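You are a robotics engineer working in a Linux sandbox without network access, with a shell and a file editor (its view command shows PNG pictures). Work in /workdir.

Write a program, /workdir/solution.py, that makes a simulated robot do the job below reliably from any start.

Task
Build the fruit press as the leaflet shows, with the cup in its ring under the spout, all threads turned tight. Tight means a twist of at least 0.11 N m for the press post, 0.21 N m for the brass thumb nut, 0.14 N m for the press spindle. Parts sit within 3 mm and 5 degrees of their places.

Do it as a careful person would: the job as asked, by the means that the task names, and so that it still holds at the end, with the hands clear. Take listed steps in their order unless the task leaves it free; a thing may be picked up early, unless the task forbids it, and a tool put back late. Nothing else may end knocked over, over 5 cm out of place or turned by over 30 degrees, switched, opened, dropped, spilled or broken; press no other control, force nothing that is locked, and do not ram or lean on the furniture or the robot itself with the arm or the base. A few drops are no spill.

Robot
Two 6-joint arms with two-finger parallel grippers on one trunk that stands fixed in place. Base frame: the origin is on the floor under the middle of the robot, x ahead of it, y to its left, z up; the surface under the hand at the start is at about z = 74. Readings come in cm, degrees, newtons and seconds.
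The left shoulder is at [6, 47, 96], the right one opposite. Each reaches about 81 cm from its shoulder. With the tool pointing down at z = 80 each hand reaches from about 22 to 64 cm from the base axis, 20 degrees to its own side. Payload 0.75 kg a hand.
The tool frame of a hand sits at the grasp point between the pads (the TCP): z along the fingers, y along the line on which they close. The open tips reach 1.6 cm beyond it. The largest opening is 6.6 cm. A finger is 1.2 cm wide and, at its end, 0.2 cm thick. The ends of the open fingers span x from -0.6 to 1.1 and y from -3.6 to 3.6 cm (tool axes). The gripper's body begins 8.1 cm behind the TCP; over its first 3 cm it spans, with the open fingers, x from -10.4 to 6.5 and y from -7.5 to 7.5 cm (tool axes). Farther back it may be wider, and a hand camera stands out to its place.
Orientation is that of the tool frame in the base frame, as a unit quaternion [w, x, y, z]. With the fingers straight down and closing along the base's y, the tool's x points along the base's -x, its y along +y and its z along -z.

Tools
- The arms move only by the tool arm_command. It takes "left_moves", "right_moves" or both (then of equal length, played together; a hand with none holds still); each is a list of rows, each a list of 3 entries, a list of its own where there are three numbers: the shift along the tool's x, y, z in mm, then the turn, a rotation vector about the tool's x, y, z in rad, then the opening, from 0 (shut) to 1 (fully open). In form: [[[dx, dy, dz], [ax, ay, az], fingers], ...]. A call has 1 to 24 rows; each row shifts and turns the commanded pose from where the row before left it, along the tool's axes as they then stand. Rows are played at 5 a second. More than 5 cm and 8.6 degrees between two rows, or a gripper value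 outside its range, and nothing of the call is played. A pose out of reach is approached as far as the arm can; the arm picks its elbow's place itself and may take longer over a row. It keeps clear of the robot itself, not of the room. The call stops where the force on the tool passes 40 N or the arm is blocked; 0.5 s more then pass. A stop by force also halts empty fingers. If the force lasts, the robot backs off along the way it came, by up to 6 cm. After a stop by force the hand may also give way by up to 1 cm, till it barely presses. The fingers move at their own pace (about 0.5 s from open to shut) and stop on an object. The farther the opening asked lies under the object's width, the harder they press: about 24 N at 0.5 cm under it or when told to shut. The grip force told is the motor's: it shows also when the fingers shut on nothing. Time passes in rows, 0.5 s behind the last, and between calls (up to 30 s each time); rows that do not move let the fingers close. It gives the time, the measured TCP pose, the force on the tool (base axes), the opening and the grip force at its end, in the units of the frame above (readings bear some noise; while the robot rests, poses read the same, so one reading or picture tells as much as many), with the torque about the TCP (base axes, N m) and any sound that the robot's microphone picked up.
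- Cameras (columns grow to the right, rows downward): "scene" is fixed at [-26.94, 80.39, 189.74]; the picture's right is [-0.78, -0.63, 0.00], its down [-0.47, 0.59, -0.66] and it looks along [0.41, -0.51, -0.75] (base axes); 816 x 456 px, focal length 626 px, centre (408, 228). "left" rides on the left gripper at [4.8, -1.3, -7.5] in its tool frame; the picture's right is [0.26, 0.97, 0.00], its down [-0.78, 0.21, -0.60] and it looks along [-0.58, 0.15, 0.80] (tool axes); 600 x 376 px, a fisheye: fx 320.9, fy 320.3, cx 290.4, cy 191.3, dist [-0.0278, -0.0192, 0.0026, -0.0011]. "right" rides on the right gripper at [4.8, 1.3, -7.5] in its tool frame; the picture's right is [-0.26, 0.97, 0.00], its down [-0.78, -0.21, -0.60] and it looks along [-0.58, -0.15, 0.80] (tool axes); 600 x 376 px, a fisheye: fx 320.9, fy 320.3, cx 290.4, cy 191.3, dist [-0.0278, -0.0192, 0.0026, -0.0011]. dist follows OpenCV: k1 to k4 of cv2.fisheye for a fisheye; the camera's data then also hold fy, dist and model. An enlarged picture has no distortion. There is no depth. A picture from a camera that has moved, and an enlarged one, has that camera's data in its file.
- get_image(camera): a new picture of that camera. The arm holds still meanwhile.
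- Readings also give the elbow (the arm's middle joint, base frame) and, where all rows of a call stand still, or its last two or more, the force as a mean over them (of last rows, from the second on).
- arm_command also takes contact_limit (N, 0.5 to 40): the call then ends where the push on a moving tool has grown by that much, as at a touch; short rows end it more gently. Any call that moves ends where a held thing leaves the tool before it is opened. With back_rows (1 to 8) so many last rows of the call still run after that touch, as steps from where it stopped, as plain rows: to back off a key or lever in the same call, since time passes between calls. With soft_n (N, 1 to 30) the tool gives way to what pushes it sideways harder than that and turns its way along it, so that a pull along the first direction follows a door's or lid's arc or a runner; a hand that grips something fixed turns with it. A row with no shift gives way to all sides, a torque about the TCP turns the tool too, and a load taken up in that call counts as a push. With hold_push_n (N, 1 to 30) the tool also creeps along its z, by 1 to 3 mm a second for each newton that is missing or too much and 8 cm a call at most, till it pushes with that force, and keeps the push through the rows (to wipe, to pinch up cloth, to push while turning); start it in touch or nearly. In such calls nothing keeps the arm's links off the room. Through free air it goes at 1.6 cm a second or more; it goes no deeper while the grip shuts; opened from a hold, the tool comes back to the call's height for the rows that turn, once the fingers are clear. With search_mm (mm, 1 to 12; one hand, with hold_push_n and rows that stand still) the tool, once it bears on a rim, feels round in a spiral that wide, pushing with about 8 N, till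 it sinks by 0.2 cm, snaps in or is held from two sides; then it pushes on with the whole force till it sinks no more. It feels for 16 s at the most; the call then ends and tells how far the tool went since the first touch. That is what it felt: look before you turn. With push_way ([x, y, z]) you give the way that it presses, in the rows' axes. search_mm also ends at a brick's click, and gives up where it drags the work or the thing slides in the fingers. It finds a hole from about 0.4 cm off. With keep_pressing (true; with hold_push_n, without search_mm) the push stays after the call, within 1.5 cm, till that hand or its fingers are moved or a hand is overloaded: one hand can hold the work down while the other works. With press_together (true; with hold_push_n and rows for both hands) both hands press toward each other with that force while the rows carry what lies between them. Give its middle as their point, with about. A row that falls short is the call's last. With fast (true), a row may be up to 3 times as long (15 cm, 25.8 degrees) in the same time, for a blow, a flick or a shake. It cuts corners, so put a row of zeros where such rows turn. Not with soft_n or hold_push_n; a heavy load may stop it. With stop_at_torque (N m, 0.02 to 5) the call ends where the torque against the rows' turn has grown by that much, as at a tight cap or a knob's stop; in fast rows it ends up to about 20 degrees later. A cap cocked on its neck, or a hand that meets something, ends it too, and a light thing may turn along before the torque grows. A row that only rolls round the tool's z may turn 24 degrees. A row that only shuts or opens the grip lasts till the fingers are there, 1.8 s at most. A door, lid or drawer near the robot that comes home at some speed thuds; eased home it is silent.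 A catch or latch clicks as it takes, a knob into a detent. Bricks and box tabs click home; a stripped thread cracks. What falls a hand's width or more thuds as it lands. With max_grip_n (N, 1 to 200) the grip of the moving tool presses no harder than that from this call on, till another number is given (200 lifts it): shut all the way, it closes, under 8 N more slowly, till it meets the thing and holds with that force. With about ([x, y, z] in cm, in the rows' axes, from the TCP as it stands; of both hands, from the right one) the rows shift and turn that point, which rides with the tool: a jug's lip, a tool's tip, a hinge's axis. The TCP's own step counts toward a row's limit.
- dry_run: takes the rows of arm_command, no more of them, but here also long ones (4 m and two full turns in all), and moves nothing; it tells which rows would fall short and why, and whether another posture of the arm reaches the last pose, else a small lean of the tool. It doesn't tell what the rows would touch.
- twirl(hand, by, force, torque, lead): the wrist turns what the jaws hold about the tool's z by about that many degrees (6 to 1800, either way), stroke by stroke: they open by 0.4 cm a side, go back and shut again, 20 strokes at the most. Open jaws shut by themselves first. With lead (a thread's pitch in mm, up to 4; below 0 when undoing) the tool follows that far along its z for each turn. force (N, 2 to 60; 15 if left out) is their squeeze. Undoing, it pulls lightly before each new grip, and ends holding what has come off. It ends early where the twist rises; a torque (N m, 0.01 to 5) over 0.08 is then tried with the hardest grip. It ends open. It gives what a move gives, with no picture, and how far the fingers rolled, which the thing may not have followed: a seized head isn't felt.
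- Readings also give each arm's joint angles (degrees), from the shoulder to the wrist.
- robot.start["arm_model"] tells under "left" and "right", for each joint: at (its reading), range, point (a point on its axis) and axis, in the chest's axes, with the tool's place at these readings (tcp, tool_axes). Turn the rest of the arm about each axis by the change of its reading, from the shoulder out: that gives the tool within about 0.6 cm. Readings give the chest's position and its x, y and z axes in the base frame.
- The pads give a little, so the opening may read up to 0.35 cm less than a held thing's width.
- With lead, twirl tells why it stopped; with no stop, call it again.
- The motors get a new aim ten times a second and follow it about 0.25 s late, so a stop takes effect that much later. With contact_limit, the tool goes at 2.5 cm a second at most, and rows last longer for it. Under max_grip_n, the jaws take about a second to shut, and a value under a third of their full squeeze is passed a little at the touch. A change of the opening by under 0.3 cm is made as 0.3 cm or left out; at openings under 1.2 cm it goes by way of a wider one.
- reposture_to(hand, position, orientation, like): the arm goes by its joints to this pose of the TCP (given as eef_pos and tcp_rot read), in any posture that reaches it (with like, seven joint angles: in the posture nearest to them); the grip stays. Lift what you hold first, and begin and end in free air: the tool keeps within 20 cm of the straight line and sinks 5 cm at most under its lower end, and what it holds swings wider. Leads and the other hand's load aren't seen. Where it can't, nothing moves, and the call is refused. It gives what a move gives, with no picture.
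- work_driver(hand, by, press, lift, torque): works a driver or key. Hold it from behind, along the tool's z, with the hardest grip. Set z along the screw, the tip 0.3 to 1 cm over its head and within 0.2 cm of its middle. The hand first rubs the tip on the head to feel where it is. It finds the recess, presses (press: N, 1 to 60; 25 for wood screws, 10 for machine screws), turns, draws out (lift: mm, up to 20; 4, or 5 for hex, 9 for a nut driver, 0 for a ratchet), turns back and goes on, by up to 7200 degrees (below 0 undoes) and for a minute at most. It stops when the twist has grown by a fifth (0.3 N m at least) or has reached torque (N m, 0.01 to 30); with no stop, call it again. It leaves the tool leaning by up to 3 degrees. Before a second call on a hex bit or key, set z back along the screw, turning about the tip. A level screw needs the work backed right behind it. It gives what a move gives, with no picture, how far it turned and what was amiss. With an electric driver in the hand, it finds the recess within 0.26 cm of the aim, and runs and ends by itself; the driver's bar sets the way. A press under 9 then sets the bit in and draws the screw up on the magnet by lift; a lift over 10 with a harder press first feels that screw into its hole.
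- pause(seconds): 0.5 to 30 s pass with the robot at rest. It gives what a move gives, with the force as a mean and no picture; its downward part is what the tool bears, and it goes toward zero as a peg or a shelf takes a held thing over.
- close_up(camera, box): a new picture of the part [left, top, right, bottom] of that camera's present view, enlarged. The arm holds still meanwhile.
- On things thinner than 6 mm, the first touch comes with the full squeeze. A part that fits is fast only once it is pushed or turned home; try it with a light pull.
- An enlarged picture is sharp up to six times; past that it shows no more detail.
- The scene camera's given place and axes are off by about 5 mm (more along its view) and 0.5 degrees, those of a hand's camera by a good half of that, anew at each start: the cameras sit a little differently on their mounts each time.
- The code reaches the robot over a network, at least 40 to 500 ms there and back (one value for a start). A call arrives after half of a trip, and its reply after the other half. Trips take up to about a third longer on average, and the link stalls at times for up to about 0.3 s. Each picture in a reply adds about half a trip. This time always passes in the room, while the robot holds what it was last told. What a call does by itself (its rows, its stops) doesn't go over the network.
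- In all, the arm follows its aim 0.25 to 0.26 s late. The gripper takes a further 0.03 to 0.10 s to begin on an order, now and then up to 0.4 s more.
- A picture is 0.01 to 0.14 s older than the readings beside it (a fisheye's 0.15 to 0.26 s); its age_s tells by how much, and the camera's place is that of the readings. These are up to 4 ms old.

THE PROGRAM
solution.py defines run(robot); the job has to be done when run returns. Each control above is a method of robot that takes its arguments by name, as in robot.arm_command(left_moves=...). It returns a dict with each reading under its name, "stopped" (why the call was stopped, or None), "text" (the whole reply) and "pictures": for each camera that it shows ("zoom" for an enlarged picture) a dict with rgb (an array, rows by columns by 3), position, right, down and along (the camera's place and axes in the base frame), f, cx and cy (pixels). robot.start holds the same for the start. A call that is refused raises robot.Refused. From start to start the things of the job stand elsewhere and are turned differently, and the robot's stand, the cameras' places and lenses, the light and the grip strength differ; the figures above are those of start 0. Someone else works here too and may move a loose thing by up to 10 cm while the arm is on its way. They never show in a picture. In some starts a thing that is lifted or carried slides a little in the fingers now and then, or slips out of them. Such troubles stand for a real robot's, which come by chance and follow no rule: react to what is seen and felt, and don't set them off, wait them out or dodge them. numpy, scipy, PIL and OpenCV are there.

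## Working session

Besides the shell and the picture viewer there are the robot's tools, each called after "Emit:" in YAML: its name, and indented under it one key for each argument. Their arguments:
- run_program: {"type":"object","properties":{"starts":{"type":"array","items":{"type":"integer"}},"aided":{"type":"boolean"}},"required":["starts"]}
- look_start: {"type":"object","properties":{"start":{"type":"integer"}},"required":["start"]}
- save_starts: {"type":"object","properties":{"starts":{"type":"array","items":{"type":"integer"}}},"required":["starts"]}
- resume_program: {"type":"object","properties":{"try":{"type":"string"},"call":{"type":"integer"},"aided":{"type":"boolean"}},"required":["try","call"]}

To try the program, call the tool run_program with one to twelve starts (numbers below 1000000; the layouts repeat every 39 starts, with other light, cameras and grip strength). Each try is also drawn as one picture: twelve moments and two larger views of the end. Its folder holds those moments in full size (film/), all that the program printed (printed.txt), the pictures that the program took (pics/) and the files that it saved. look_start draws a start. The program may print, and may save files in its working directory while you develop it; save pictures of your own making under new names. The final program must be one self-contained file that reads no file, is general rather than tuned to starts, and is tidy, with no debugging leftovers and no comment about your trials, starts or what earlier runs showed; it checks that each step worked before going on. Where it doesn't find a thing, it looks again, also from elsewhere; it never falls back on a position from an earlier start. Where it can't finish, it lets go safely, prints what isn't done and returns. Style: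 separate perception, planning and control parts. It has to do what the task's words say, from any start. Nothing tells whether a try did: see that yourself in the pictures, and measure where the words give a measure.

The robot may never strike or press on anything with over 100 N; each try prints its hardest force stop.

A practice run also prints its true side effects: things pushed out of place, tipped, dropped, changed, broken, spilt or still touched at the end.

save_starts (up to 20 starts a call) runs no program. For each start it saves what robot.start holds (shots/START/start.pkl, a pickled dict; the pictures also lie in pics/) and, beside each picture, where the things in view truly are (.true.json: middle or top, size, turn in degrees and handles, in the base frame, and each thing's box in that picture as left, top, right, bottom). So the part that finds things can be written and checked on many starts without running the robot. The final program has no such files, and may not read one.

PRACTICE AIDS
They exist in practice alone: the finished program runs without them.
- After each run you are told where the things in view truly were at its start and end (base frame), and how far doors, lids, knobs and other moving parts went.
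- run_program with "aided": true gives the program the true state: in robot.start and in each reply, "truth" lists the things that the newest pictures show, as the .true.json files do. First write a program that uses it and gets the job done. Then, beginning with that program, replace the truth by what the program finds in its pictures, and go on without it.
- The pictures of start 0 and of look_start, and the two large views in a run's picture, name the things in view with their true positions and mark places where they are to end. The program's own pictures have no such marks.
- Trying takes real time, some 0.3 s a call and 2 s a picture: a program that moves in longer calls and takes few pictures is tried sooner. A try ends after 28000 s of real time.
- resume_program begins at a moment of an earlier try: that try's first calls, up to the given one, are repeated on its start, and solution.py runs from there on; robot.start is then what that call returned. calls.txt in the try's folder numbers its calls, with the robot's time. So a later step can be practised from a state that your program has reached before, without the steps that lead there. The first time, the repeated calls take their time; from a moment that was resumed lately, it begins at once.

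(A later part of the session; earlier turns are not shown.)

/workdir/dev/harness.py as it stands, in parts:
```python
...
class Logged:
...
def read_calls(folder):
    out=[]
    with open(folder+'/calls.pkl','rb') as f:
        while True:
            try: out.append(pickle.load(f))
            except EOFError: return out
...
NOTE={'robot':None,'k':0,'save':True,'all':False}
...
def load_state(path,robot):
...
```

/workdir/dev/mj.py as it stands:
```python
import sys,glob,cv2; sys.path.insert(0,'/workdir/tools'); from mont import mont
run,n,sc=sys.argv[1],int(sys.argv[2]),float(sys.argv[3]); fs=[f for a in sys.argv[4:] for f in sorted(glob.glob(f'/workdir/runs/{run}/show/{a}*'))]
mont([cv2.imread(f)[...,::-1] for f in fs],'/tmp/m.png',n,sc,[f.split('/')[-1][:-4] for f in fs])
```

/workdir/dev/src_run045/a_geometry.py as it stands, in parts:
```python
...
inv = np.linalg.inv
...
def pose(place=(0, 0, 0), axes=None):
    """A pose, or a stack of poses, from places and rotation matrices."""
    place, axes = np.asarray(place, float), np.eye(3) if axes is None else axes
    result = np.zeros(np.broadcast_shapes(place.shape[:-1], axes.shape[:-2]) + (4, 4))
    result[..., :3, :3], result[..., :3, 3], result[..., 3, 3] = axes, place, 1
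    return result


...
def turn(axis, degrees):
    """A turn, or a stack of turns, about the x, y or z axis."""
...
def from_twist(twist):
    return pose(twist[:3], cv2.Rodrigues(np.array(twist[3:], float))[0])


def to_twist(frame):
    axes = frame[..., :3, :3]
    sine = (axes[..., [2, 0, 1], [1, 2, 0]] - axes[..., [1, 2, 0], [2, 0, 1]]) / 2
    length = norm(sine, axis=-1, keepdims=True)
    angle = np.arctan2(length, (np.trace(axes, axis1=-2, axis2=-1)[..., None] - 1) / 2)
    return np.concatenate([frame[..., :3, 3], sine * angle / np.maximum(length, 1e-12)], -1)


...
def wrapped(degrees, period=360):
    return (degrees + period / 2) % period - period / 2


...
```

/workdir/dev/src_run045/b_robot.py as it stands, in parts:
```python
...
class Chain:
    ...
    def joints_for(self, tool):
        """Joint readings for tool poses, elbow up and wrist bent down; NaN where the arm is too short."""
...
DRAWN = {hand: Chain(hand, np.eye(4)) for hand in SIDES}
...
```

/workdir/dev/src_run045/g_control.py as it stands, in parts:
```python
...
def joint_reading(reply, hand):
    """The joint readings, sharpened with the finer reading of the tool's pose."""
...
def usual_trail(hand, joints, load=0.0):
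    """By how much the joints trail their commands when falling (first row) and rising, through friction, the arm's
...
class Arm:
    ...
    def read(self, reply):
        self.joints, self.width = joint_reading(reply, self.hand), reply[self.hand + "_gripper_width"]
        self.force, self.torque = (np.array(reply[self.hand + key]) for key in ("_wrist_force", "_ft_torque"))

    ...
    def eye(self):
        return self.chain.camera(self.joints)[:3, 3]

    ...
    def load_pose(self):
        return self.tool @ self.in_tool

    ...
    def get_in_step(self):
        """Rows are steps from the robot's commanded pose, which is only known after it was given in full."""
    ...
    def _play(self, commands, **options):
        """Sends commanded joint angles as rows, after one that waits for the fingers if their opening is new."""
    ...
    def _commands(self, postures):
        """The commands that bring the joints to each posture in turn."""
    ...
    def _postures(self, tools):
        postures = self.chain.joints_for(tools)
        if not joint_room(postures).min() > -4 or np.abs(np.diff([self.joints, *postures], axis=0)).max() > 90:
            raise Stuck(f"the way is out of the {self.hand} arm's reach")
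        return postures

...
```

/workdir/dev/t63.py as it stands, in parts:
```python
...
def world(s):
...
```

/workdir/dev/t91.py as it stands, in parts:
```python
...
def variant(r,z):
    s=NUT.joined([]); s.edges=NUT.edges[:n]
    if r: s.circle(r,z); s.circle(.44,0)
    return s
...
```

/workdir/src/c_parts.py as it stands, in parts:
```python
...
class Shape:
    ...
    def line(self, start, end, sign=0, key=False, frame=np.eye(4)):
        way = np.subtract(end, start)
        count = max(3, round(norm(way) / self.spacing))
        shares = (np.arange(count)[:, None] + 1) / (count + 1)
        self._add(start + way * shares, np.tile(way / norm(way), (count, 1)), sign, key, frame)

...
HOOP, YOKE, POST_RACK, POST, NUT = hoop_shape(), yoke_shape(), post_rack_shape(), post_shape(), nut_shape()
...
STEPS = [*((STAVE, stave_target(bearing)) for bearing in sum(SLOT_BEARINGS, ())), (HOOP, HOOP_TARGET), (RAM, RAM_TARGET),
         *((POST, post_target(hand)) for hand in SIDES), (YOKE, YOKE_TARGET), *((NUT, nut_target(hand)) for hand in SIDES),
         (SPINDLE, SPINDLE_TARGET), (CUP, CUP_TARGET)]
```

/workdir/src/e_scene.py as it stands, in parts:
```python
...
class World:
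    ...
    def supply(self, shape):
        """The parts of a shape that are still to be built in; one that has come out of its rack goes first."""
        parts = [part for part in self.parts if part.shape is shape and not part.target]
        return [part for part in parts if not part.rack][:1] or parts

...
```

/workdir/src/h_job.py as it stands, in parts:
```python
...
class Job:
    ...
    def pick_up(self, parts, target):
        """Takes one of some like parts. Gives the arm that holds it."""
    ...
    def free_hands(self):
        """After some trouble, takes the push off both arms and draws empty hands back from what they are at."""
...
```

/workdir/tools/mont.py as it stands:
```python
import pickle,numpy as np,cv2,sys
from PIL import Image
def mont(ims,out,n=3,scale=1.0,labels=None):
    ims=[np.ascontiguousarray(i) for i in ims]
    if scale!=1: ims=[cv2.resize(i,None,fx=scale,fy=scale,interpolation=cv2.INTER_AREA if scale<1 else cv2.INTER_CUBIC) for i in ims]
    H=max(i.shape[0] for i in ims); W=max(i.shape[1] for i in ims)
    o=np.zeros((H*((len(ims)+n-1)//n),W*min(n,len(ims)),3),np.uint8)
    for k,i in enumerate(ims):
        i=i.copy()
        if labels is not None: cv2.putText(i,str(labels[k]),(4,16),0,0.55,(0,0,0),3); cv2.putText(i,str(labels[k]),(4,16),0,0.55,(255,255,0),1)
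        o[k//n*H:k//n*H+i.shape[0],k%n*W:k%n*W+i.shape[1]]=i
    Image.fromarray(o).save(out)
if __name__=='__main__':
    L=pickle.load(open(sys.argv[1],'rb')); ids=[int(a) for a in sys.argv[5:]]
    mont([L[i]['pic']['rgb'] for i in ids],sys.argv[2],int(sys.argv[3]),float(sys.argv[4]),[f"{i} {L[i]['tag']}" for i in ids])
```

```bash
cd /workdir; cat dev/harness.py; cat dev/e30.py; cat dev/e31.py; cat dev/use.sh; ls runs/046_start245/state | head -40
```

```text
"""dev: logging proxy. exec'd after the src modules."""
import pickle,time,os,glob,json
class Logged:
    def __init__(s,robot,base=0):
        s.__dict__.update(_r=robot,calls=[],start=robot.start,Refused=robot.Refused,base=base,t=robot.start.get('t',0),last=robot.start)
    def __getattr__(s,name):
        if name.startswith('_'): raise AttributeError(name)
        f=getattr(s._r,name)
        def call(**kw):
            r=f(**kw); e={k:v for k,v in r.items() if k!='pictures'}
            e['pictures']={c:{**p,'rgb':cv2.imencode('.png',p['rgb'],[cv2.IMWRITE_PNG_COMPRESSION,1])[1]} for c,p in (r.get('pictures') or {}).items()}
            s.calls.append(name); s.t=r.get('t',s.t); s.last=r
            with open('calls.pkl','ab') as o: pickle.dump((name,kw,e),o)
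            if r.get('stopped'): print(' STOP',s.n,r['stopped'].split('): ')[-1].replace('the force on the tool passed its limit at','F').replace('the ','')[:22],end='; ')
            if r.get('heard'): print(' HEARD',s.n,r['heard'],end='; ')
            return r
        return call
    @property
    def n(s): return s.base+len(s.calls)
def read_calls(folder):
    out=[]
    with open(folder+'/calls.pkl','rb') as f:
        while True:
            try: out.append(pickle.load(f))
            except EOFError: return out
def unpack(e): return {**e,'pictures':{c:{**p,'rgb':cv2.imdecode(p['rgb'],1)} for c,p in e['pictures'].items()}}
NOTE={'robot':None,'k':0,'save':True,'all':False}
def note(*words,show=None,quiet=False,**values):
    r=NOTE['robot']; f=lambda v:('%.2f'%v if isinstance(v,float) else str(v.round(2) if isinstance(v,np.ndarray) else v))
    line=f"[{r.n if r else ''}] "+' '.join(map(str,words))+' '+' '.join(k+'='+f(v) for k,v in values.items())
    if show is not None and NOTE['save']:
        NOTE['k']+=1; os.makedirs('show',exist_ok=True); pic=show[0]; im=pic.rgb.copy()
        for shape,frame in zip(show[1::2],show[2::2]):
            P=shape.outline(moved(inv(frame),pic.camera[:3,3]))[0]; P=P[pic.shows(frame,P,shape.solids)]
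            for u in pic.pixels(moved(inv(pic.camera)@frame,P)): cv2.circle(im,tuple(np.round(u*16).astype(int).tolist()),14,(0,255,255),-1,cv2.LINE_AA,4)
        cv2.drawContours(im,cv2.findContours(pic.covered,cv2.RETR_EXTERNAL,cv2.CHAIN_APPROX_SIMPLE)[0],-1,(255,0,255),1)
        cv2.imwrite('show/%04d_%s.jpg'%(r.n if r else NOTE['k'],'_'.join(map(str,words)).replace(' ','')),im[...,::-1],[cv2.IMWRITE_JPEG_QUALITY,88])
    if NOTE['save']:
        with open('notes.txt','a') as o: o.write(line+'\n')
    if NOTE['all']: print(line)
def save_state(job,name):
    r=job.robot
    class P(pickle.Pickler):
        def persistent_id(s,o):
            if o is r: return 'robot'
            if isinstance(o,Zoom): return 'zoom'
            for k,v in globals().items():
                if isinstance(v,Shape) and v is o: return k
            if isinstance(o,Target):
                for k,(_,t) in enumerate(STEPS):
                    if t is o: return k
        def reducer_override(s,o):
            if type(o).__name__ in ('Job','Arm','World','Eyes','Part','Calibration','Chain'): return (dict,(),None,None,iter({**o.__dict__,'__cls':type(o).__name__}.items()))
            if isinstance(o,Picture) and o is not job.eyes.scene: return (type(None),())
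            if isinstance(o,Picture): return (dict,(),None,None,iter({'__cls':'Picture',**{k:getattr(o,k) for k in ('stated','focal','centre','size')}}.items()))
            if isinstance(o,tuple) and hasattr(o,'_fields'): return (dict,([('__nt',type(o).__name__),('v',list(o))],))
            return NotImplemented
    os.makedirs('state',exist_ok=True)
    with open(f'state/{r.n}_{name}.pkl','wb') as f: P(f).dump(job)
def load_state(path,robot):
    class U(pickle.Unpickler):
        def persistent_load(s,k): return STEPS[k][1] if isinstance(k,int) else robot if k=='robot' else Zoom(pickle.load(open('/workdir/shots/0/start.pkl','rb'))['pictures']['left']) if k=='zoom' else globals()[k]
    memo={}
    def fix(o):
        if id(o) in memo: return memo[id(o)]
        if isinstance(o,dict) and '__cls' in o:
            n=memo[id(o)]=object.__new__(globals()[o['__cls']]); n.__dict__.update({k:fix(v) for k,v in o.items() if k!='__cls'}); return n
        if isinstance(o,dict) and '__nt' in o: return globals()[o['__nt']](*map(fix,o['v']))
        if isinstance(o,dict): n=memo[id(o)]={}; n.update({k:fix(v) for k,v in o.items()}); return n
        if isinstance(o,list): n=memo[id(o)]=[]; n.extend(map(fix,o)); return n
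        return o
    root=U(open(path,'rb')).load(); return fix(root)
def true_things(reply):
    t=reply['truth']; t=t.get('scene',t) if isinstance(t,dict) else t
    return t['things'] if isinstance(t,dict) else t
def put_truth(W,things):
    by={}
    for o in things: by.setdefault(o['name'],[]).append(o)
    for name,p in (('basket hoop',W.hoop),('pressing ram',W.ram),('press yoke',W.yoke),('enamel juice cup',W.cup)):
        if name in by: o=by[name][0]; W.put(p,standing(*o['centre'][:2],74,o['yaw']+(0 if name!='basket hoop' else 0)))
    if len(by.get('oak stave',[]))==10: W.put(W.stave_rack,standing(*np.mean([o['centre'] for o in by['oak stave']],0)[:2],74,by['oak stave'][0]['yaw']))
    if 'press post' in by: o=by['press post'][0]; W.put(W.post_rack,standing(*o['centre'][:2],74,o['yaw'])@shift(10.5))
def pack_picture(p):
    d={k:v for k,v in p.__dict__.items() if k not in('light','colours','rgb','covered','loads')}
    return d,cv2.imencode('.png',p.rgb,[cv2.IMWRITE_PNG_COMPRESSION,1])[1],cv2.imencode('.png',p.covered)[1]
def unpack_picture(t):
    p=object.__new__(Picture); p.__dict__.update(t[0]); p.rgb=cv2.imdecode(t[1],1); p.covered=cv2.imdecode(t[2],0)
    p.light=cv2.GaussianBlur((p.rgb/np.float32(128))**np.float32(2.2),(0,0),0.8); return p
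def dump_case(tag,pictures,**kw):
    if NOTE['save']:
        os.makedirs('cases',exist_ok=True); r=NOTE['robot']
        pickle.dump(dict(kw,pictures=[pack_picture(p) for p in pictures]),open('cases/%04d_%s.pkl'%(r.n,tag.replace(' ','')),'wb'))
def load_case(path):
    c=pickle.load(open(path,'rb')); c['pictures']=[unpack_picture(t) for t in c['pictures']]; return c
_measure=Eyes.measure
def _dumping_measure(s,part,pictures,guess,*a,**k):
    out=_measure(s,part,pictures,guess,*a,**k); arm=[x for x in s.arms.values() if x.load is part]
    dump_case(('held_' if arm else 'placed_')+part.name,pictures,guess=guess,args=a,out=out,tool=arm[0].tool if arm else None,press=s.world.press); return out
Eyes.measure=_dumping_measure
_loose=Eyes.measure_loose
def _dumping_loose(s,part,pictures,guess):
    out=_loose(s,part,pictures,guess); dump_case('loose_'+part.name,pictures,guess=guess,out=out,press=s.world.press); return out
Eyes.measure_loose=_dumping_loose
class Replay:
    class Refused(Exception): pass
    class End(Exception): pass
    def __init__(s,folder,n): s.log=read_calls(folder); s.n=n; s.last=unpack(s.log[n-1][2]); s.start=s.last
    def __getattr__(s,name):
        if name.startswith('_'): raise AttributeError(name)
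        def call(**kw):
            if s.n>=len(s.log) or s.log[s.n][0]!=name: raise s.End(f'{s.n} {name}')
            s.n+=1; s.last=unpack(s.log[s.n-1][2]); return s.last
        return call
def replay(folder,state):
    path=glob.glob(folder+'/state/'+state+'*')[0]
    r=NOTE['robot']=Replay(folder,int(os.path.basename(path).split('_')[0])); return r,load_state(path,r)
import traceback
def tr(robot,name):
    if 'truth' not in robot.last: return None
    o=[o for o in true_things(robot.last) if o['name']==name]
    return (o[0]['centre'],o[0]['yaw'],o[0]['tilt']) if o else None
_run,_install,_survey=run,Job.install,Job.survey
def _timed(f,name):
    def g(job,*a):
        t=job.robot.t; n=name(*a)
        try: f(job,*a)
        except Exception as e:
            print('\n FAIL',n,job.robot.n,end=' '); save_state(job,'stuck'+n)
            if not isinstance(e,(Stuck,job.robot.Refused)): print(traceback.format_exc()[-1100:])
            raise
        print(n,'%d'%(job.robot.t-t),end='; '); save_state(job,n); note('DONE',n)
    return g
Job.install=_timed(_install,lambda s,t:t.name.replace('stave at ','s').replace(' degrees','').replace(' ',''))
Job.survey=_timed(_survey,lambda:'survey')
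def run(robot):
    NOTE['robot']=robot=Logged(robot); t0=time.process_time()
    _run(robot); print('\ncalls',robot.n,'cpu %d'%(time.process_time()-t0))
DROP_LAYOUTS=set(eval(open('/workdir/dev/drop_layouts.txt').read()))
def layout_of(start):
    LAY=pickle.load(open('/workdir/dev/layouts.pkl','rb')); things=true_things(start)
    def d(L): return sum(min(norm(np.subtract(o['centre'],p['centre'])) for p in L) for o in things)
    return min(LAY,key=lambda s:d(LAY[s]))
DROP={'armed':False,'rng':None,'n':0}
_follow=Arm.follow
def _dropping(arm,path,pace=1.0,free=True,**o):
    if DROP['armed'] and arm.load and free and pace==0.8 and len(path)>6:
        DROP['armed']=False; f=DROP['rng'].uniform(0.08,0.8)
        _follow(arm,path[:max(2,int(f*len(path)))],pace,free); p=arm.load_pose
        note('DROP',arm.load.name,f=f,at=p[:3,3]); DROP['n']=arm.robot.n
        arm.open_to(min(6.6,arm.width+1.0)); arm.open_to(0)
        return _follow(arm,path[int(f*len(path)):],pace,free)
    return _follow(arm,path,pace,free,**o)
def drop_run(robot):
    Arm.follow=_dropping; DROP['rng']=np.random.default_rng(int(abs(robot.start['left_wrist_force'][0])*1000+abs(robot.start['right_wrist_force'][1])*70))
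    job=Job(robot); W=job.world
    job.persist(job.wake,attempts=2); job.persist(job.survey,attempts=3)
    def fit(shape,target):
        for part in W.missing: job.find(part,target)
        if not W.seated(target): job.fit_part(shape,target)
    def trial(shape,target):
        for part in W.missing: job.find(part,target)
        arm=next((a for a in job.arms.values() if a.load),None) or job.pick_up(W.supply(shape),target)
        if DROP['armed']: job.go(arm,arm.chain.joints_for(shift(0,0,0)@pose((*(arm.tool[:2,3]*.5+W.press[:2,3]*.5+[-4,0]),100),arm.tool[:3,:3])))
        job.set_down(arm)
    plan=[(fit,*s) for s in STEPS[:5]]+[(fit,*STEPS[k]) for k in (11,12,13)]+[(trial,*STEPS[k]) for k in (10,14,15,17,18)]
    for work,shape,target in plan:
        if robot.t>2500: break
        DROP['armed']=True; t=robot.t; n=target.name.replace('stave at ','s').replace(' degrees','').replace(' ','')
        try:
            job.persist(work,shape,target,attempts=5); print(n,'%d'%(robot.t-t),end='; '); note('DONE',n)
        except Exception as e:
            print('\n FAIL',n,robot.n,e); note('FAIL',n,e); save_state(job,'stuck'+n); DROP['armed']=False
            if not isinstance(e,Stuck): print(traceback.format_exc()[-700:])
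            try: job.persist(job.stand_clear,attempts=2)
            except Exception as e:
                print('no clear',e)
                for a in job.arms.values():
                    if a.load: W.parts.remove(a.load); a.load=None; a.open_to(6)
            for part in list(W.parts):
                if part.last_seen is not None or (part.shape is shape and not part.rack and shape in (STAVE,POST)):
                    part.last_seen=None
                    W.parts.remove(part)
    job.persist(job.stand_clear,attempts=2)
_full=run
def run(robot):
    if 'truth' in robot.start and layout_of(robot.start) in DROP_LAYOUTS:
        NOTE['robot']=robot=Logged(robot); drop_run(robot); print('\ncalls',robot.n)
    else: _full(robot)
#!/bin/bash
# dev solution.py = src + harness + given experiment files
cd /workdir; cat src/*.py dev/harness.py "$@" > solution.py; echo "np.set_printoptions(suppress=True,linewidth=200,precision=2)" >> solution.py; python dev/lint.py solution.py
1005_rightnut.pkl
113_s18.pkl
1285_spindle.pkl
1306_cup.pkl
136_s-18.pkl
188_s-54.pkl
219_s-90.pkl
246_s-126.pkl
269_s-162.pkl
293_s162.pkl
313_s126.pkl
331_s90.pkl
351_hoop.pkl
374_ram.pkl
392_stuckleftpost.pkl
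409_stuckleftpost.pkl
426_stuckleftpost.pkl
443_stuckleftpost.pkl
561_leftpost.pkl
674_rightpost.pkl
710_yoke.pkl
716_stuckleftnut.pkl
74_survey.pkl
755_stuckleftnut.pkl
880_leftnut.pkl
94_s54.pkl
```

```bash
cd /workdir; cp -r src dev/src_run046; cat dev/ed.py; cat > dev/e33.py <<'EOF'
VARIANT=open('/workdir/dev/variant.txt').read().split()
def rocking_lift(self, arm, way):
    start, foot = arm.tool, pose(arm.load_pose[:3, 3])
    for sway in (0, 2, 4, 6):
        rocks = [foot @ turn("z", b) @ turn("x", sway) @ turn("z", -b) @ inv(foot) for b in range(0, 360, 45)] if sway else []
        for k,rock in enumerate([np.eye(4), *rocks, np.eye(4)][:None if sway else 1]):
            post=arm._postures((pose(way) @ rock @ start)[None])
            arm._play(np.linspace(arm._command,arm._commands(post)[0],3 if k or sway else 6)[1:])
            print(sway,k,(arm.tool-start)[:3,3],arm.force, to_twist(inv(start)@arm.tool)[3:]*57)
        if (arm.tool - start)[2, 3] > way[2] - 1.2:
            return True
    return False
def soft_lift(self, arm, way):
    start=arm.tool
    for k in range(3):
        arm.line(pose(way) @ start, 0.3, free=False, soft_n=1)
        print(k,(arm.tool-start)[:3,3],arm.force, to_twist(inv(start)@arm.tool)[3:]*57)
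        arm.get_in_step()
        if (arm.tool - start)[2, 3] > way[2] - 1.2:
            return True
    return False
def run(robot):
    NOTE['robot']=robot=Logged(robot,int(VARIANT[1].split('_')[0]))
    job=load_state('/workdir/runs/046_start245/state/'+VARIANT[1]+'.pkl',robot)
    Job.lift=globals()[VARIANT[0]]
    job.free_hands()
    job.pick_up(job.world.supply(POST),STEPS[12][1])
    print('lifted')
EOF
echo "rocking_lift 374_ram" > dev/variant.txt; dev/use.sh dev/e30.py dev/e33.py
```

```text
def sub(path,old,new,count=1):
    path='/workdir/src/'+path.removesuffix('.py')+'.py' if '/' not in path else path
    s=open(path).read(); assert s.count(old)>=1,(path,old); assert count!=1 or s.count(old)==1,(path,old,s.count(old)); open(path,'w').write(s.replace(old,new))
def cut(path,first,last,new):
    """replace from marker first up to (not incl.) marker last (None = end)"""
    path='/workdir/src/'+path.removesuffix('.py')+'.py' if '/' not in path else path
    s=open(path).read(); a=s.index(first); b=len(s) if last is None else s.index(last,a); open(path,'w').write(s[:a]+new+s[b:])
```

Emit:
resume_program:
  try: "046_start245"
  call: 374

```text
start 245: the program ran to its end; ended at 749 s after 18 calls; force stops 0; side effects: fp post is still touched; picture: runs/047_start245/film.png
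truly, at the start (base frame, cm): oak stave middle [55.2, 42.2, 79.7], turned -88.0 degrees; oak stave middle [55.3, 38.0, 79.7], turned -88.0 degrees; oak stave middle [55.4, 33.8, 79.7], turned -88.0 degrees; oak stave middle [55.6, 29.6, 79.7], turned -88.0 degrees; oak stave middle [55.7, 25.4, 79.7], turned -88.0 degrees; oak stave middle [60.7, 42.4, 79.7], turned -88.0 degrees; oak stave middle [60.9, 38.2, 79.7], turned -88.0 degrees; oak stave middle [61.0, 34.0, 79.7], turned -88.0 degrees; oak stave middle [61.1, 29.8, 79.7], turned -88.0 degrees; oak stave middle [61.3, 25.6, 79.7], turned -88.0 degrees; basket hoop middle [68.6, -26.4, 74.8], turned 105.0 degrees; pressing ram middle [43.6, 39.4, 79.6], turned -154.0 degrees; press yoke middle [38.9, -31.8, 75.0], turned -96.0 degrees; enamel juice cup middle [71.3, 30.0, 75.7], turned 21.0 degrees; press post middle [49.7, -13.9, 83.7], turned -96.0 degrees; brass thumb nut middle [49.2, -18.8, 77.5], turned -96.0 degrees
truly, at the end (base frame, cm): 
0 0 [-0.27  0.    0.14] [ 5.9 -9.8 -9.5] [ 0.12 -1.45  1.1 ]
2 0 [-0.23 -0.    0.24] [  6.8 -13.5  -9.5] [ 0.17 -1.28  1.05]
2 1 [ 0.02 -0.4   2.92] [ 0.8 -2.3 -4.2] [ 0.49 -0.53  1.67]
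2 2 [ 0.21 -0.38  3.19] [-2.4  7.2 -0.8] [-0.07 -1.41  0.73]
2 3 [ 0.21 -0.01  1.76] [  4.5 -10.1  -5.7] [-0.56 -1.98 -0.46]
2 4 [0.01 0.25 0.04] [  6.  -15.2  -6.5] [-0.99 -1.85 -0.71]
2 5 [-0.21  0.33  0.04] [  6.7 -13.7  -6.4] [-0.77 -0.42 -0.54]
2 6 [-0.4   0.3   0.02] [  7.5 -15.7  -7.6] [-0.21  0.47  0.34]
2 7 [-0.51  0.02  1.16] [ 1.7 -5.5 -7.8] [0.66 0.8  1.74]
2 8 [-0.21 -0.39  3.14] [-3.6  5.9 -1.5] [0.76 0.99 2.09]
2 9 [-0.07 -0.12  2.79] [ 2.6 -8.  -5.3] [-0.02  0.29  0.15]
lifted
```

```bash
cd /workdir; export OMP_NUM_THREADS=1 OPENBLAS_NUM_THREADS=1; cat dev/lib.py | head -20; cat > /tmp/a.py <<'EOF'
exec(open('/workdir/dev/lib.py').read())
L=read_calls('/workdir/runs/047_start245')
for n,kw,r in L[4:]:
    print(n,len(kw.get('left_moves',[])),r.get('left_joint angles'),r.get('left_eef_pos'),r.get('left_wrist_force'),r.get('left_ft_torque'),r.get('left_elbow'))
print(L[-5][2]['text'])
print(L[-5][2]['right_eef_pos'])
EOF
python /tmp/a.py; sed -n 1,60p src/b_robot.py
```

```text
"""dev: loads the src modules into one namespace, plus drawing helpers"""
import glob,sys,pickle,json,time
sys.path.insert(0,'/workdir/tools')
for _f in sorted(glob.glob('/workdir/src/*.py')): exec(compile(open(_f).read(),_f,'exec'))
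from mont import mont
np.set_printoptions(suppress=True,linewidth=200,precision=2)
def load(s): return pickle.load(open(f'/workdir/shots/{s}/start.pkl','rb'))
def truth(s,cam='scene'): return json.load(open(glob.glob(f'/workdir/shots/{s}/pics/*{cam}.true.json')[0]))
def draw(pic,items,s=1.0,colour=(0,255,255),crop=None):
    im=cv2.resize(pic.rgb,None,fx=s,fy=s,interpolation=cv2.INTER_CUBIC); allu=[]
    for shape,frame in items:
        P=shape.outline(moved(inv(frame),pic.camera[:3,3]))[0]; P=P[pic.shows(frame,P,shape.solids)]
        for u in (pic.pixels(moved(inv(pic.camera)@frame,P))+0.5)*s-0.5:
            cv2.circle(im,tuple(np.round(u*16).astype(int)),12,colour,-1,cv2.LINE_AA,4); allu.append(u)
    cs,_=cv2.findContours(cv2.resize(pic.covered,None,fx=s,fy=s),cv2.RETR_EXTERNAL,cv2.CHAIN_APPROX_SIMPLE); cv2.drawContours(im,cs,-1,(255,0,255),1)
    if crop and allu:
        c=np.mean([np.min(allu,0),np.max(allu,0)],0); im=cv2.getRectSubPix(im,(crop,crop),tuple(map(float,np.round(c)+.5*(1-crop%2))))
    return im
exec(open('/workdir/dev/harness.py').read())
def run_pictures(folder,cal,upto=10**9):
arm_command 4 [61.6, 61.4, 0.0, 44.7, -57.2, 26.0, -115.5] [47.66, -14.55, 87.31] [-2.2, 4.7, 0.6] [-0.1, -0.01, -0.08] [19.9, 21.3, 105.2]
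arm_command 5 [61.7, 61.3, 0.0, 44.7, -57.3, 25.9, -115.3] [47.6, -14.63, 87.41] [-1.7, 5.2, 1.1] [-0.04, -0.02, -0.08] [19.9, 21.3, 105.2]
arm_command 1 [61.6, 61.3, 0.0, 44.6, -56.7, 25.9, -116.0] [47.6, -14.63, 87.37] [-3.0, 4.7, 1.9] [0.0, 0.07, -0.05] [19.9, 21.3, 105.2]
arm_command 5 [61.8, 61.3, 0.0, 43.6, -52.8, 27.4, -120.8] [47.38, -14.59, 87.53] [5.9, -9.8, -9.5] [-0.09, 0.06, -0.06] [19.81, 21.3, 105.19]
arm_command 2 [61.8, 61.2, 0.0, 43.6, -53.0, 27.5, -120.5] [47.42, -14.6, 87.63] [6.8, -13.5, -9.5] [0.02, 0.06, 0.07] [19.81, 21.3, 105.19]
arm_command 2 [61.9, 60.7, 0.0, 39.8, -49.3, 30.3, -125.9] [47.71, -14.98, 90.36] [0.8, -2.3, -4.2] [0.0, 0.01, -0.05] [19.69, 21.3, 105.51]
arm_command 2 [61.5, 60.9, 0.0, 38.4, -45.5, 31.0, -128.8] [47.95, -14.93, 90.64] [-2.4, 7.2, -0.8] [-0.05, -0.06, -0.08] [19.91, 21.39, 105.4]
arm_command 2 [61.1, 60.7, 0.0, 41.3, -46.7, 28.7, -125.9] [47.93, -14.58, 89.18] [4.5, -10.1, -5.7] [0.08, 0.04, 0.05] [20.01, 21.49, 105.5]
arm_command 2 [61.0, 60.6, 0.0, 44.8, -50.8, 25.8, -120.9] [47.67, -14.34, 87.42] [6.0, -15.2, -6.5] [0.13, 0.15, 0.06] [20.09, 21.6, 105.5]
arm_command 2 [61.3, 59.8, 0.0, 47.3, -56.8, 24.5, -115.0] [47.38, -14.29, 87.39] [6.7, -13.7, -6.4] [0.15, 0.06, 0.09] [19.91, 21.61, 105.9]
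arm_command 2 [61.8, 59.7, 0.0, 48.2, -60.7, 24.6, -111.9] [47.15, -14.35, 87.36] [7.5, -15.7, -7.6] [-0.16, 0.07, -0.03] [19.68, 21.49, 106.01]
arm_command 2 [62.3, 59.6, 0.0, 46.3, -59.4, 26.7, -115.0] [47.06, -14.62, 88.53] [1.7, -5.5, -7.8] [0.02, 0.1, -0.07] [19.4, 21.41, 106.01]
arm_command 2 [62.3, 59.7, 0.0, 42.3, -54.2, 29.0, -121.4] [47.42, -15.01, 90.56] [-3.6, 5.9, -1.5] [0.0, -0.04, -0.09] [19.4, 21.41, 106.01]
arm_command 2 [61.7, 59.2, 0.0, 43.5, -52.7, 27.8, -120.7] [47.57, -14.73, 90.2] [2.6, -8.0, -5.3] [0.04, 0.0, 0.08] [19.6, 21.61, 106.21]
t: 744.5
left_eef_pos: [47.38, -14.29, 87.39]
left_tcp_rot: [0.161, 0.812, -0.288, 0.481]
left_wrist_force: [6.7, -13.7, -6.4]
left_ft_torque: [0.15, 0.06, 0.09]
left_gripper_width: 1.71
left_gripper_force: 33.4
left_joint angles: [61.3, 59.8, 0.0, 47.3, -56.8, 24.5, -115.0]
left_elbow: [19.91, 21.61, 105.9]
right_eef_pos: [53.26, -8.21, 104.37]
right_tcp_rot: [0.187, -0.063, 0.866, 0.459]
right_wrist_force: [0.6, 0.8, 0.0]
right_ft_torque: [0.0, -0.01, 0.0]
right_gripper_width: 2.21
right_gripper_force: 0.0
right_joint angles: [28.2, 25.3, 0.0, 76.3, 57.8, 44.8, -10.8]
right_elbow: [22.1, -38.39, 120.59]
left joints allow a turn about the tool's z of: [60.0, -290.0]
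chest position: [0.0, -0.01, 96.0]
chest axes: [[1.0, 0.0, 0.0], [0.0, 1.0, 0.0], [0.0, 0.0, 1.0]]
[53.26, -8.21, 104.37]
# ======================================================================================================================
# The robot's build
# ======================================================================================================================

SIDES = {"left": 1, "right": -1}
UPPER_ARM, ELBOW_BEND, FOREARM, HAND_LENGTH = 30.594, 11.31, 30.0, 19.97
JOINT_RANGE = np.array([[-170, -98, 24, -169, 6, -169], [170, 70, 172, 169, 123, 169]], float)
FULL_OPENING, FINGER_TIP, PAD_MIDDLE = 6.6, 1.6, 0.3


class Chain:
    """The build of one arm. Its joints, its camera and its stand may be off their drawing by a little."""

    def __init__(self, hand, mount):
        self.hand, self.side, self.stated_mount = hand, SIDES[hand], mount
        self.adjust(np.zeros(18))

    def adjust(self, errors):
        self.offsets, self.mount = errors[:6], self.stated_mount @ from_twist(errors[6:12])
        self.stand = shift(6.0, 47.0 * self.side, 96.0) @ from_twist(errors[12:])
        return self

    def frames(self, joints):
        """The poses of elbow, wrist and tool for joint readings, which may be stacked."""
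        side, q = self.side, np.moveaxis(joints + self.offsets, -1, 0)
        elbow = self.stand @ turn("z", -side * q[0]) @ turn("y", q[1] + ELBOW_BEND) @ shift(z=UPPER_ARM)
        wrist = elbow @ turn("y", q[2] - ELBOW_BEND) @ shift(z=FOREARM)
        return elbow, wrist, wrist @ turn("z", -side * q[3]) @ turn("y", q[4]) @ standing(0, 0, HAND_LENGTH, -side * q[5])

    def tool(self, joints):
        return self.frames(joints)[2]

    def camera(self, joints):
        return self.tool(joints) @ self.mount

    def joints_for(self, tool):
        """Joint readings for tool poses, elbow up and wrist bent down; NaN where the arm is too short."""
        side, tool = self.side, inv(self.stand) @ tool
        x, y, z = np.moveaxis(tool[..., :3, 3] - HAND_LENGTH * tool[..., :3, 2], -1, 0)
        cosine = (x * x + y * y + z * z - UPPER_ARM ** 2 - FOREARM ** 2) / (2 * UPPER_ARM * FOREARM)
        bend = np.arccos(np.where(np.abs(cosine) <= 1, cosine, np.nan))
        rise = np.arctan2(np.hypot(x, y), z) - np.arctan2(FOREARM * np.sin(bend), UPPER_ARM + FOREARM * np.cos(bend))
        swing = np.arctan2(y, x)
        rest = turn("y", -np.degrees(rise + bend)) @ turn("z", -np.degrees(swing)) @ tool
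        joints = [-side * swing, rise, bend, -side * np.arctan2(rest[..., 1, 2], rest[..., 0, 2]),
                  np.arccos(rest[..., 2, 2].clip(-1, 1)), -side * np.arctan2(rest[..., 2, 1], -rest[..., 2, 0])]
        return np.degrees(np.stack(joints, -1)) + [0, -ELBOW_BEND, ELBOW_BEND, 0, 0, 0] - self.offsets

    def jacobian(self, joints):
        """The tool's twist, in its own axes, for a degree of each joint."""
        return to_twist(inv(self.tool(joints)) @ self.tool(joints + 0.01 * np.eye(6))).T / 0.01

    def bearing_to(self, place):
        return math.degrees(math.atan2(*(place[:2] - self.stand[:2, 3])[::-1]))

    def solids(self, joints, opening):
        elbow, wrist, tool = self.frames(joints)
        return [tube(5.0, (-UPPER_ARM, 3), frame=elbow), tube(3.6, (-FOREARM, 3), frame=wrist),
                *placed(tool, hand_solids(opening))]
```

View /workdir/runs/047_start245/film.png

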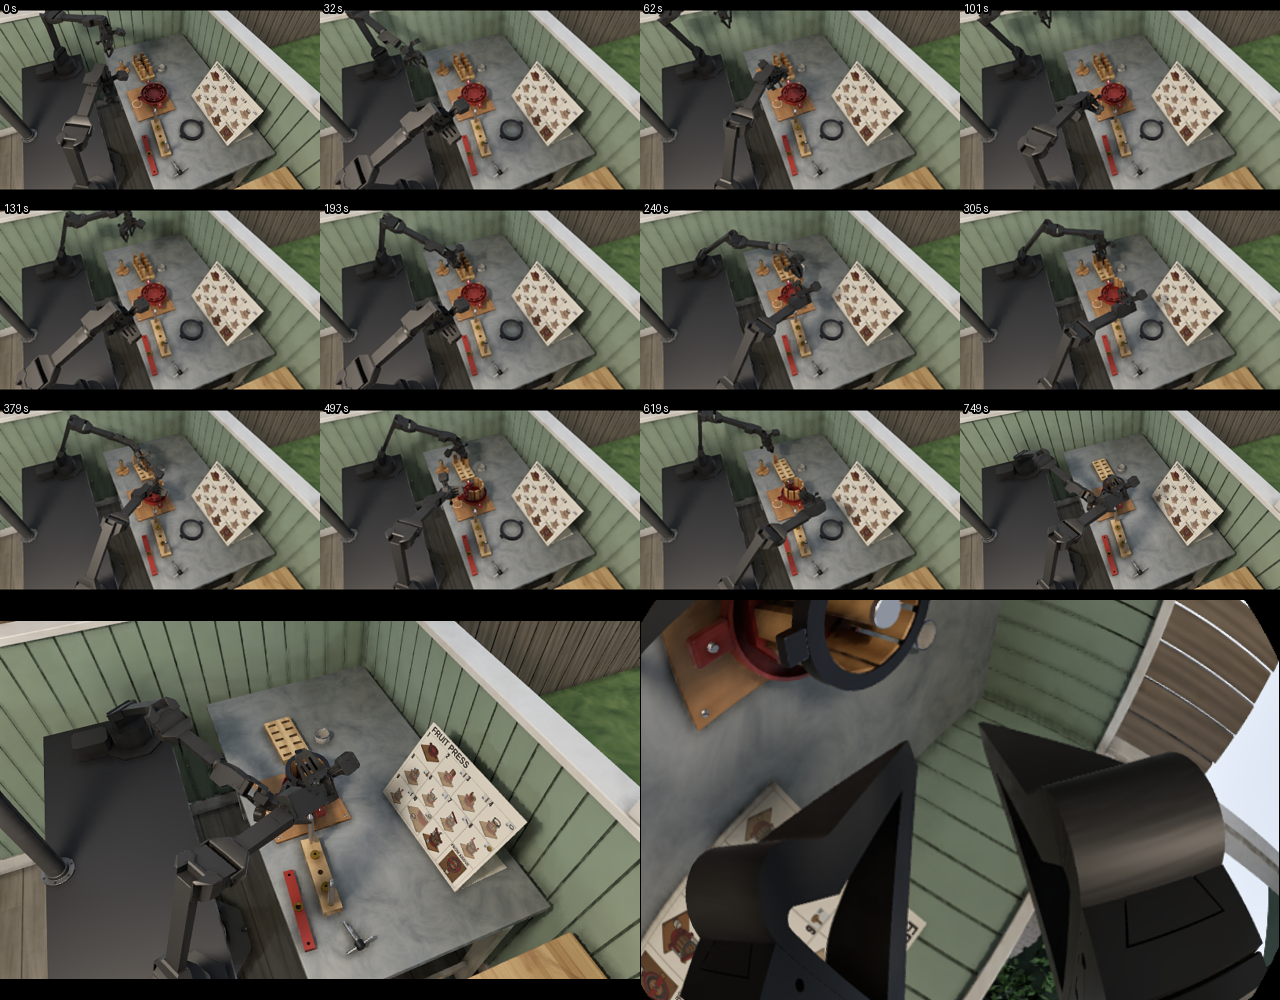

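```bash
cd /workdir; export OMP_NUM_THREADS=1 OPENBLAS_NUM_THREADS=1; cat > dev/t131.py <<'EOF'
exec(open('/workdir/dev/lib.py').read())
run_,state,hand,n=sys.argv[1:5]
job=load_state('/workdir/runs/'+state,None); arm=job.arms[hand]; sent=arm.sent
L=read_calls('/workdir/runs/'+run_); n0=int(sys.argv[5]) if len(sys.argv)>5 else 0
for k,(name,kw,r) in enumerate(L[n0:n0+int(n)]):
    if hand+'_moves' not in kw: print(name); continue
    for s,t,o in kw[hand+'_moves']: sent=sent@from_twist([*np.array(s)/10,*t])
    q=joint_reading(r,hand); c=DRAWN[hand].joints_for(sent)
    print(n0+k+1,len(kw[hand+'_moves']),q,'lag',wrapped(c-q),'usual',usual_trail(hand,q,0.9)[:,1],r[hand+'_wrist_force'],r[hand+'_gripper_width'])
EOF
python dev/t131.py 047_start245 046_start245/state/374_ram.pkl left 20; python dev/t131.py 046_start245 046_start245/state/443_stuckleftpost.pkl left 16 443
```

```text
1 18 [ 52.87  32.02  71.13 -38.48  31.01 -49.08] lag [ 0.04 -2.21 -0.56  0.56 -0.06 -0.67] usual [-2.63 -0.8 ] [3.2, -5.3, -0.6] 2.86
2 17 [ 63.7   48.98  64.04 -70.58  24.42 -99.5 ] lag [ 0.01 -0.57 -0.74 -0.01 -0.33 -0.28] usual [-2.82 -0.86] [-1.1, 2.4, 1.9] 2.86
close_up
4 5 [  62.3    56.27   52.98  -62.98   24.72 -108.81] lag [-0.13 -0.46 -1.07  0.08  0.21 -0.1 ] usual [-2.93 -0.9 ] [-0.9, 5.8, 1.9] 2.86
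5 4 [  61.59   61.32   44.73  -57.17   26.03 -115.48] lag [-0.11 -0.55 -1.02  0.14  0.07 -0.2 ] usual [-3.   -0.92] [-2.2, 4.7, 0.6] 2.86
6 5 [  61.66   61.27   44.71  -57.26   25.96 -115.27] lag [-0.16 -0.61 -0.94  0.21  0.05 -0.34] usual [-3.   -0.92] [-1.7, 5.2, 1.1] 2.86
7 1 [  61.61   61.3    44.61  -56.64   25.95 -115.95] lag [-0.12 -0.64 -0.84 -0.41  0.06  0.33] usual [-3.   -0.92] [-3.0, 4.7, 1.9] 1.71
8 5 [  61.79   61.19   43.72  -52.74   27.53 -120.78] lag [-0.08 -5.29 -1.32  0.38  0.15 -0.62] usual [-3.   -0.92] [5.9, -9.8, -9.5] 1.73
9 2 [  61.78   61.16   43.68  -53.     27.52 -120.52] lag [-0.26 -5.28 -1.28  0.61  0.14 -0.83] usual [-3.   -0.92] [6.8, -13.5, -9.5] 1.71
10 2 [  61.94   60.65   39.88  -49.27   30.36 -125.9 ] lag [ 0.12 -2.74 -2.2   0.74  0.67 -1.04] usual [-3.02 -0.92] [0.8, -2.3, -4.2] 1.71
11 2 [  61.52   60.84   38.46  -45.51   31.05 -128.82] lag [-0.19 -0.57 -1.58  0.17  0.02 -0.2 ] usual [-3.02 -0.93] [-2.4, 7.2, -0.8] 1.71
12 2 [  61.14   60.6    41.39  -46.66   28.79 -125.89] lag [-0.23 -3.82 -0.94  0.54 -0.22 -0.56] usual [-3.01 -0.92] [4.5, -10.1, -5.7] 1.71
13 2 [  61.03   60.59   44.86  -50.79   25.86 -120.9 ] lag [-0.19 -5.4  -0.41  0.08 -0.04 -0.05] usual [-2.99 -0.92] [6.0, -15.2, -6.5] 1.73
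14 2 [  61.35   59.76   47.38  -56.77   24.52 -114.98] lag [ 0.   -5.56 -0.01 -0.21 -0.17  0.14] usual [-2.98 -0.91] [6.7, -13.7, -6.4] 1.71
15 2 [  61.78   59.65   48.18  -60.68   24.62 -111.89] lag [ 0.1  -5.42 -0.33  0.16  0.51 -0.51] usual [-2.98 -0.91] [7.5, -15.7, -7.6] 1.71
16 2 [  62.32   59.53   46.36  -59.35   26.75 -114.95] lag [-0.01 -4.36 -1.45  0.38  0.13 -0.7 ] usual [-2.99 -0.91] [1.7, -5.5, -7.8] 1.73
17 2 [  62.31   59.65   42.35  -54.17   29.05 -121.36] lag [-0.   -0.81 -1.17  0.2   0.14 -0.22] usual [-3.01 -0.92] [-3.6, 5.9, -1.5] 1.71
18 2 [  61.77   59.14   43.61  -52.68   27.88 -120.69] lag [-0.25 -3.24 -0.38  0.31 -0.53 -0.34] usual [-3.   -0.92] [2.6, -8.0, -5.3] 1.71
444 2 [ 50.35  48.19  64.99  60.22  13.93 109.93] lag [ 0.11 -2.42 -1.06 -0.92  0.03  1.08] usual [-2.84 -0.87] [2.4, -1.9, -2.8] 2.92
close_up
446 7 [ 51.02  57.01  51.45  45.39  16.69 125.78] lag [ 0.12 -0.31 -1.65 -2.52  0.62  2.85] usual [-2.97 -0.91] [-3.3, 4.1, 2.3] 2.92
447 4 [ 51.34  62.53  42.07  36.9   19.37 134.82] lag [ 0.21 -0.26 -1.72 -1.85  0.53  2.22] usual [-3.04 -0.93] [-4.0, 4.4, 1.3] 2.92
448 1 [ 51.43  62.78  41.56  35.41  19.51 136.21] lag [ 0.11 -0.5  -1.21 -0.35  0.39  0.83] usual [-3.04 -0.94] [-3.4, 5.1, 1.1] 1.71
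449 6 [ 51.46  62.74  40.19  31.59  21.5  140.71] lag [ 0.09 -5.39 -1.01 -0.66 -0.08  0.9 ] usual [-3.05 -0.94] [6.2, -7.1, -8.6] 1.71
450 1 [ 51.42  62.67  39.99  31.59  21.06 140.92] lag [ 0.02 -1.98 -0.77  0.28 -0.41 -0.01] usual [-3.05 -0.94] [0.4, -0.4, -3.2] 1.71
451 4 [ 51.37  61.6   39.09  32.11  19.78 140.81] lag [ 0.06 -3.04 -1.13  0.01 -0.08  0.32] usual [-3.07 -0.94] [4.8, -4.3, -5.0] 1.71
452 4 [ 51.42  60.46  40.65  31.12  21.21 141.14] lag [ 0.12 -3.11 -0.63 -0.18  0.21  0.45] usual [-3.05 -0.94] [5.4, -6.0, -5.1] 1.71
453 15 [ 30.42  31.07  59.54  51.69  57.12 111.33] lag [-0.05 -2.7  -0.89  0.58  0.06  0.1 ] usual [-2.54 -0.76] [0.1, -0.6, -4.6] 1.71
454 15 [15.22 46.39 60.56 59.37 77.25 78.21] lag [ 0.02 -0.88  0.2   1.12 -0.43 -0.21] usual [-2.47 -0.72] [-0.2, -0.2, -1.1] 1.71
close_up
close_up
457 4 [15.17 46.79 61.32 59.96 76.42 76.95] lag [-0.19 -0.7   0.06  1.1  -0.03 -0.21] usual [-2.47 -0.72] [0.2, 0.5, -0.6] 1.71
458 5 [15.08 46.99 61.7  60.18 76.62 76.79] lag [-0.12 -1.01 -0.17  0.77 -0.27 -0.01] usual [-2.47 -0.72] [-5.4, 0.7, -2.0] 1.71
459 5 [15.08 46.73 61.4  60.12 76.41 76.93] lag [ 0.12 -0.84  0.15  0.63 -0.31 -0.23] usual [-2.47 -0.72] [-0.8, 0.4, -0.7] 1.71
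```

```bash
cd /workdir; export OMP_NUM_THREADS=1 OPENBLAS_NUM_THREADS=1; python dev/mj.py 046_start245 3 0.9 0377 0563 0883
```

```text
(no output)
```

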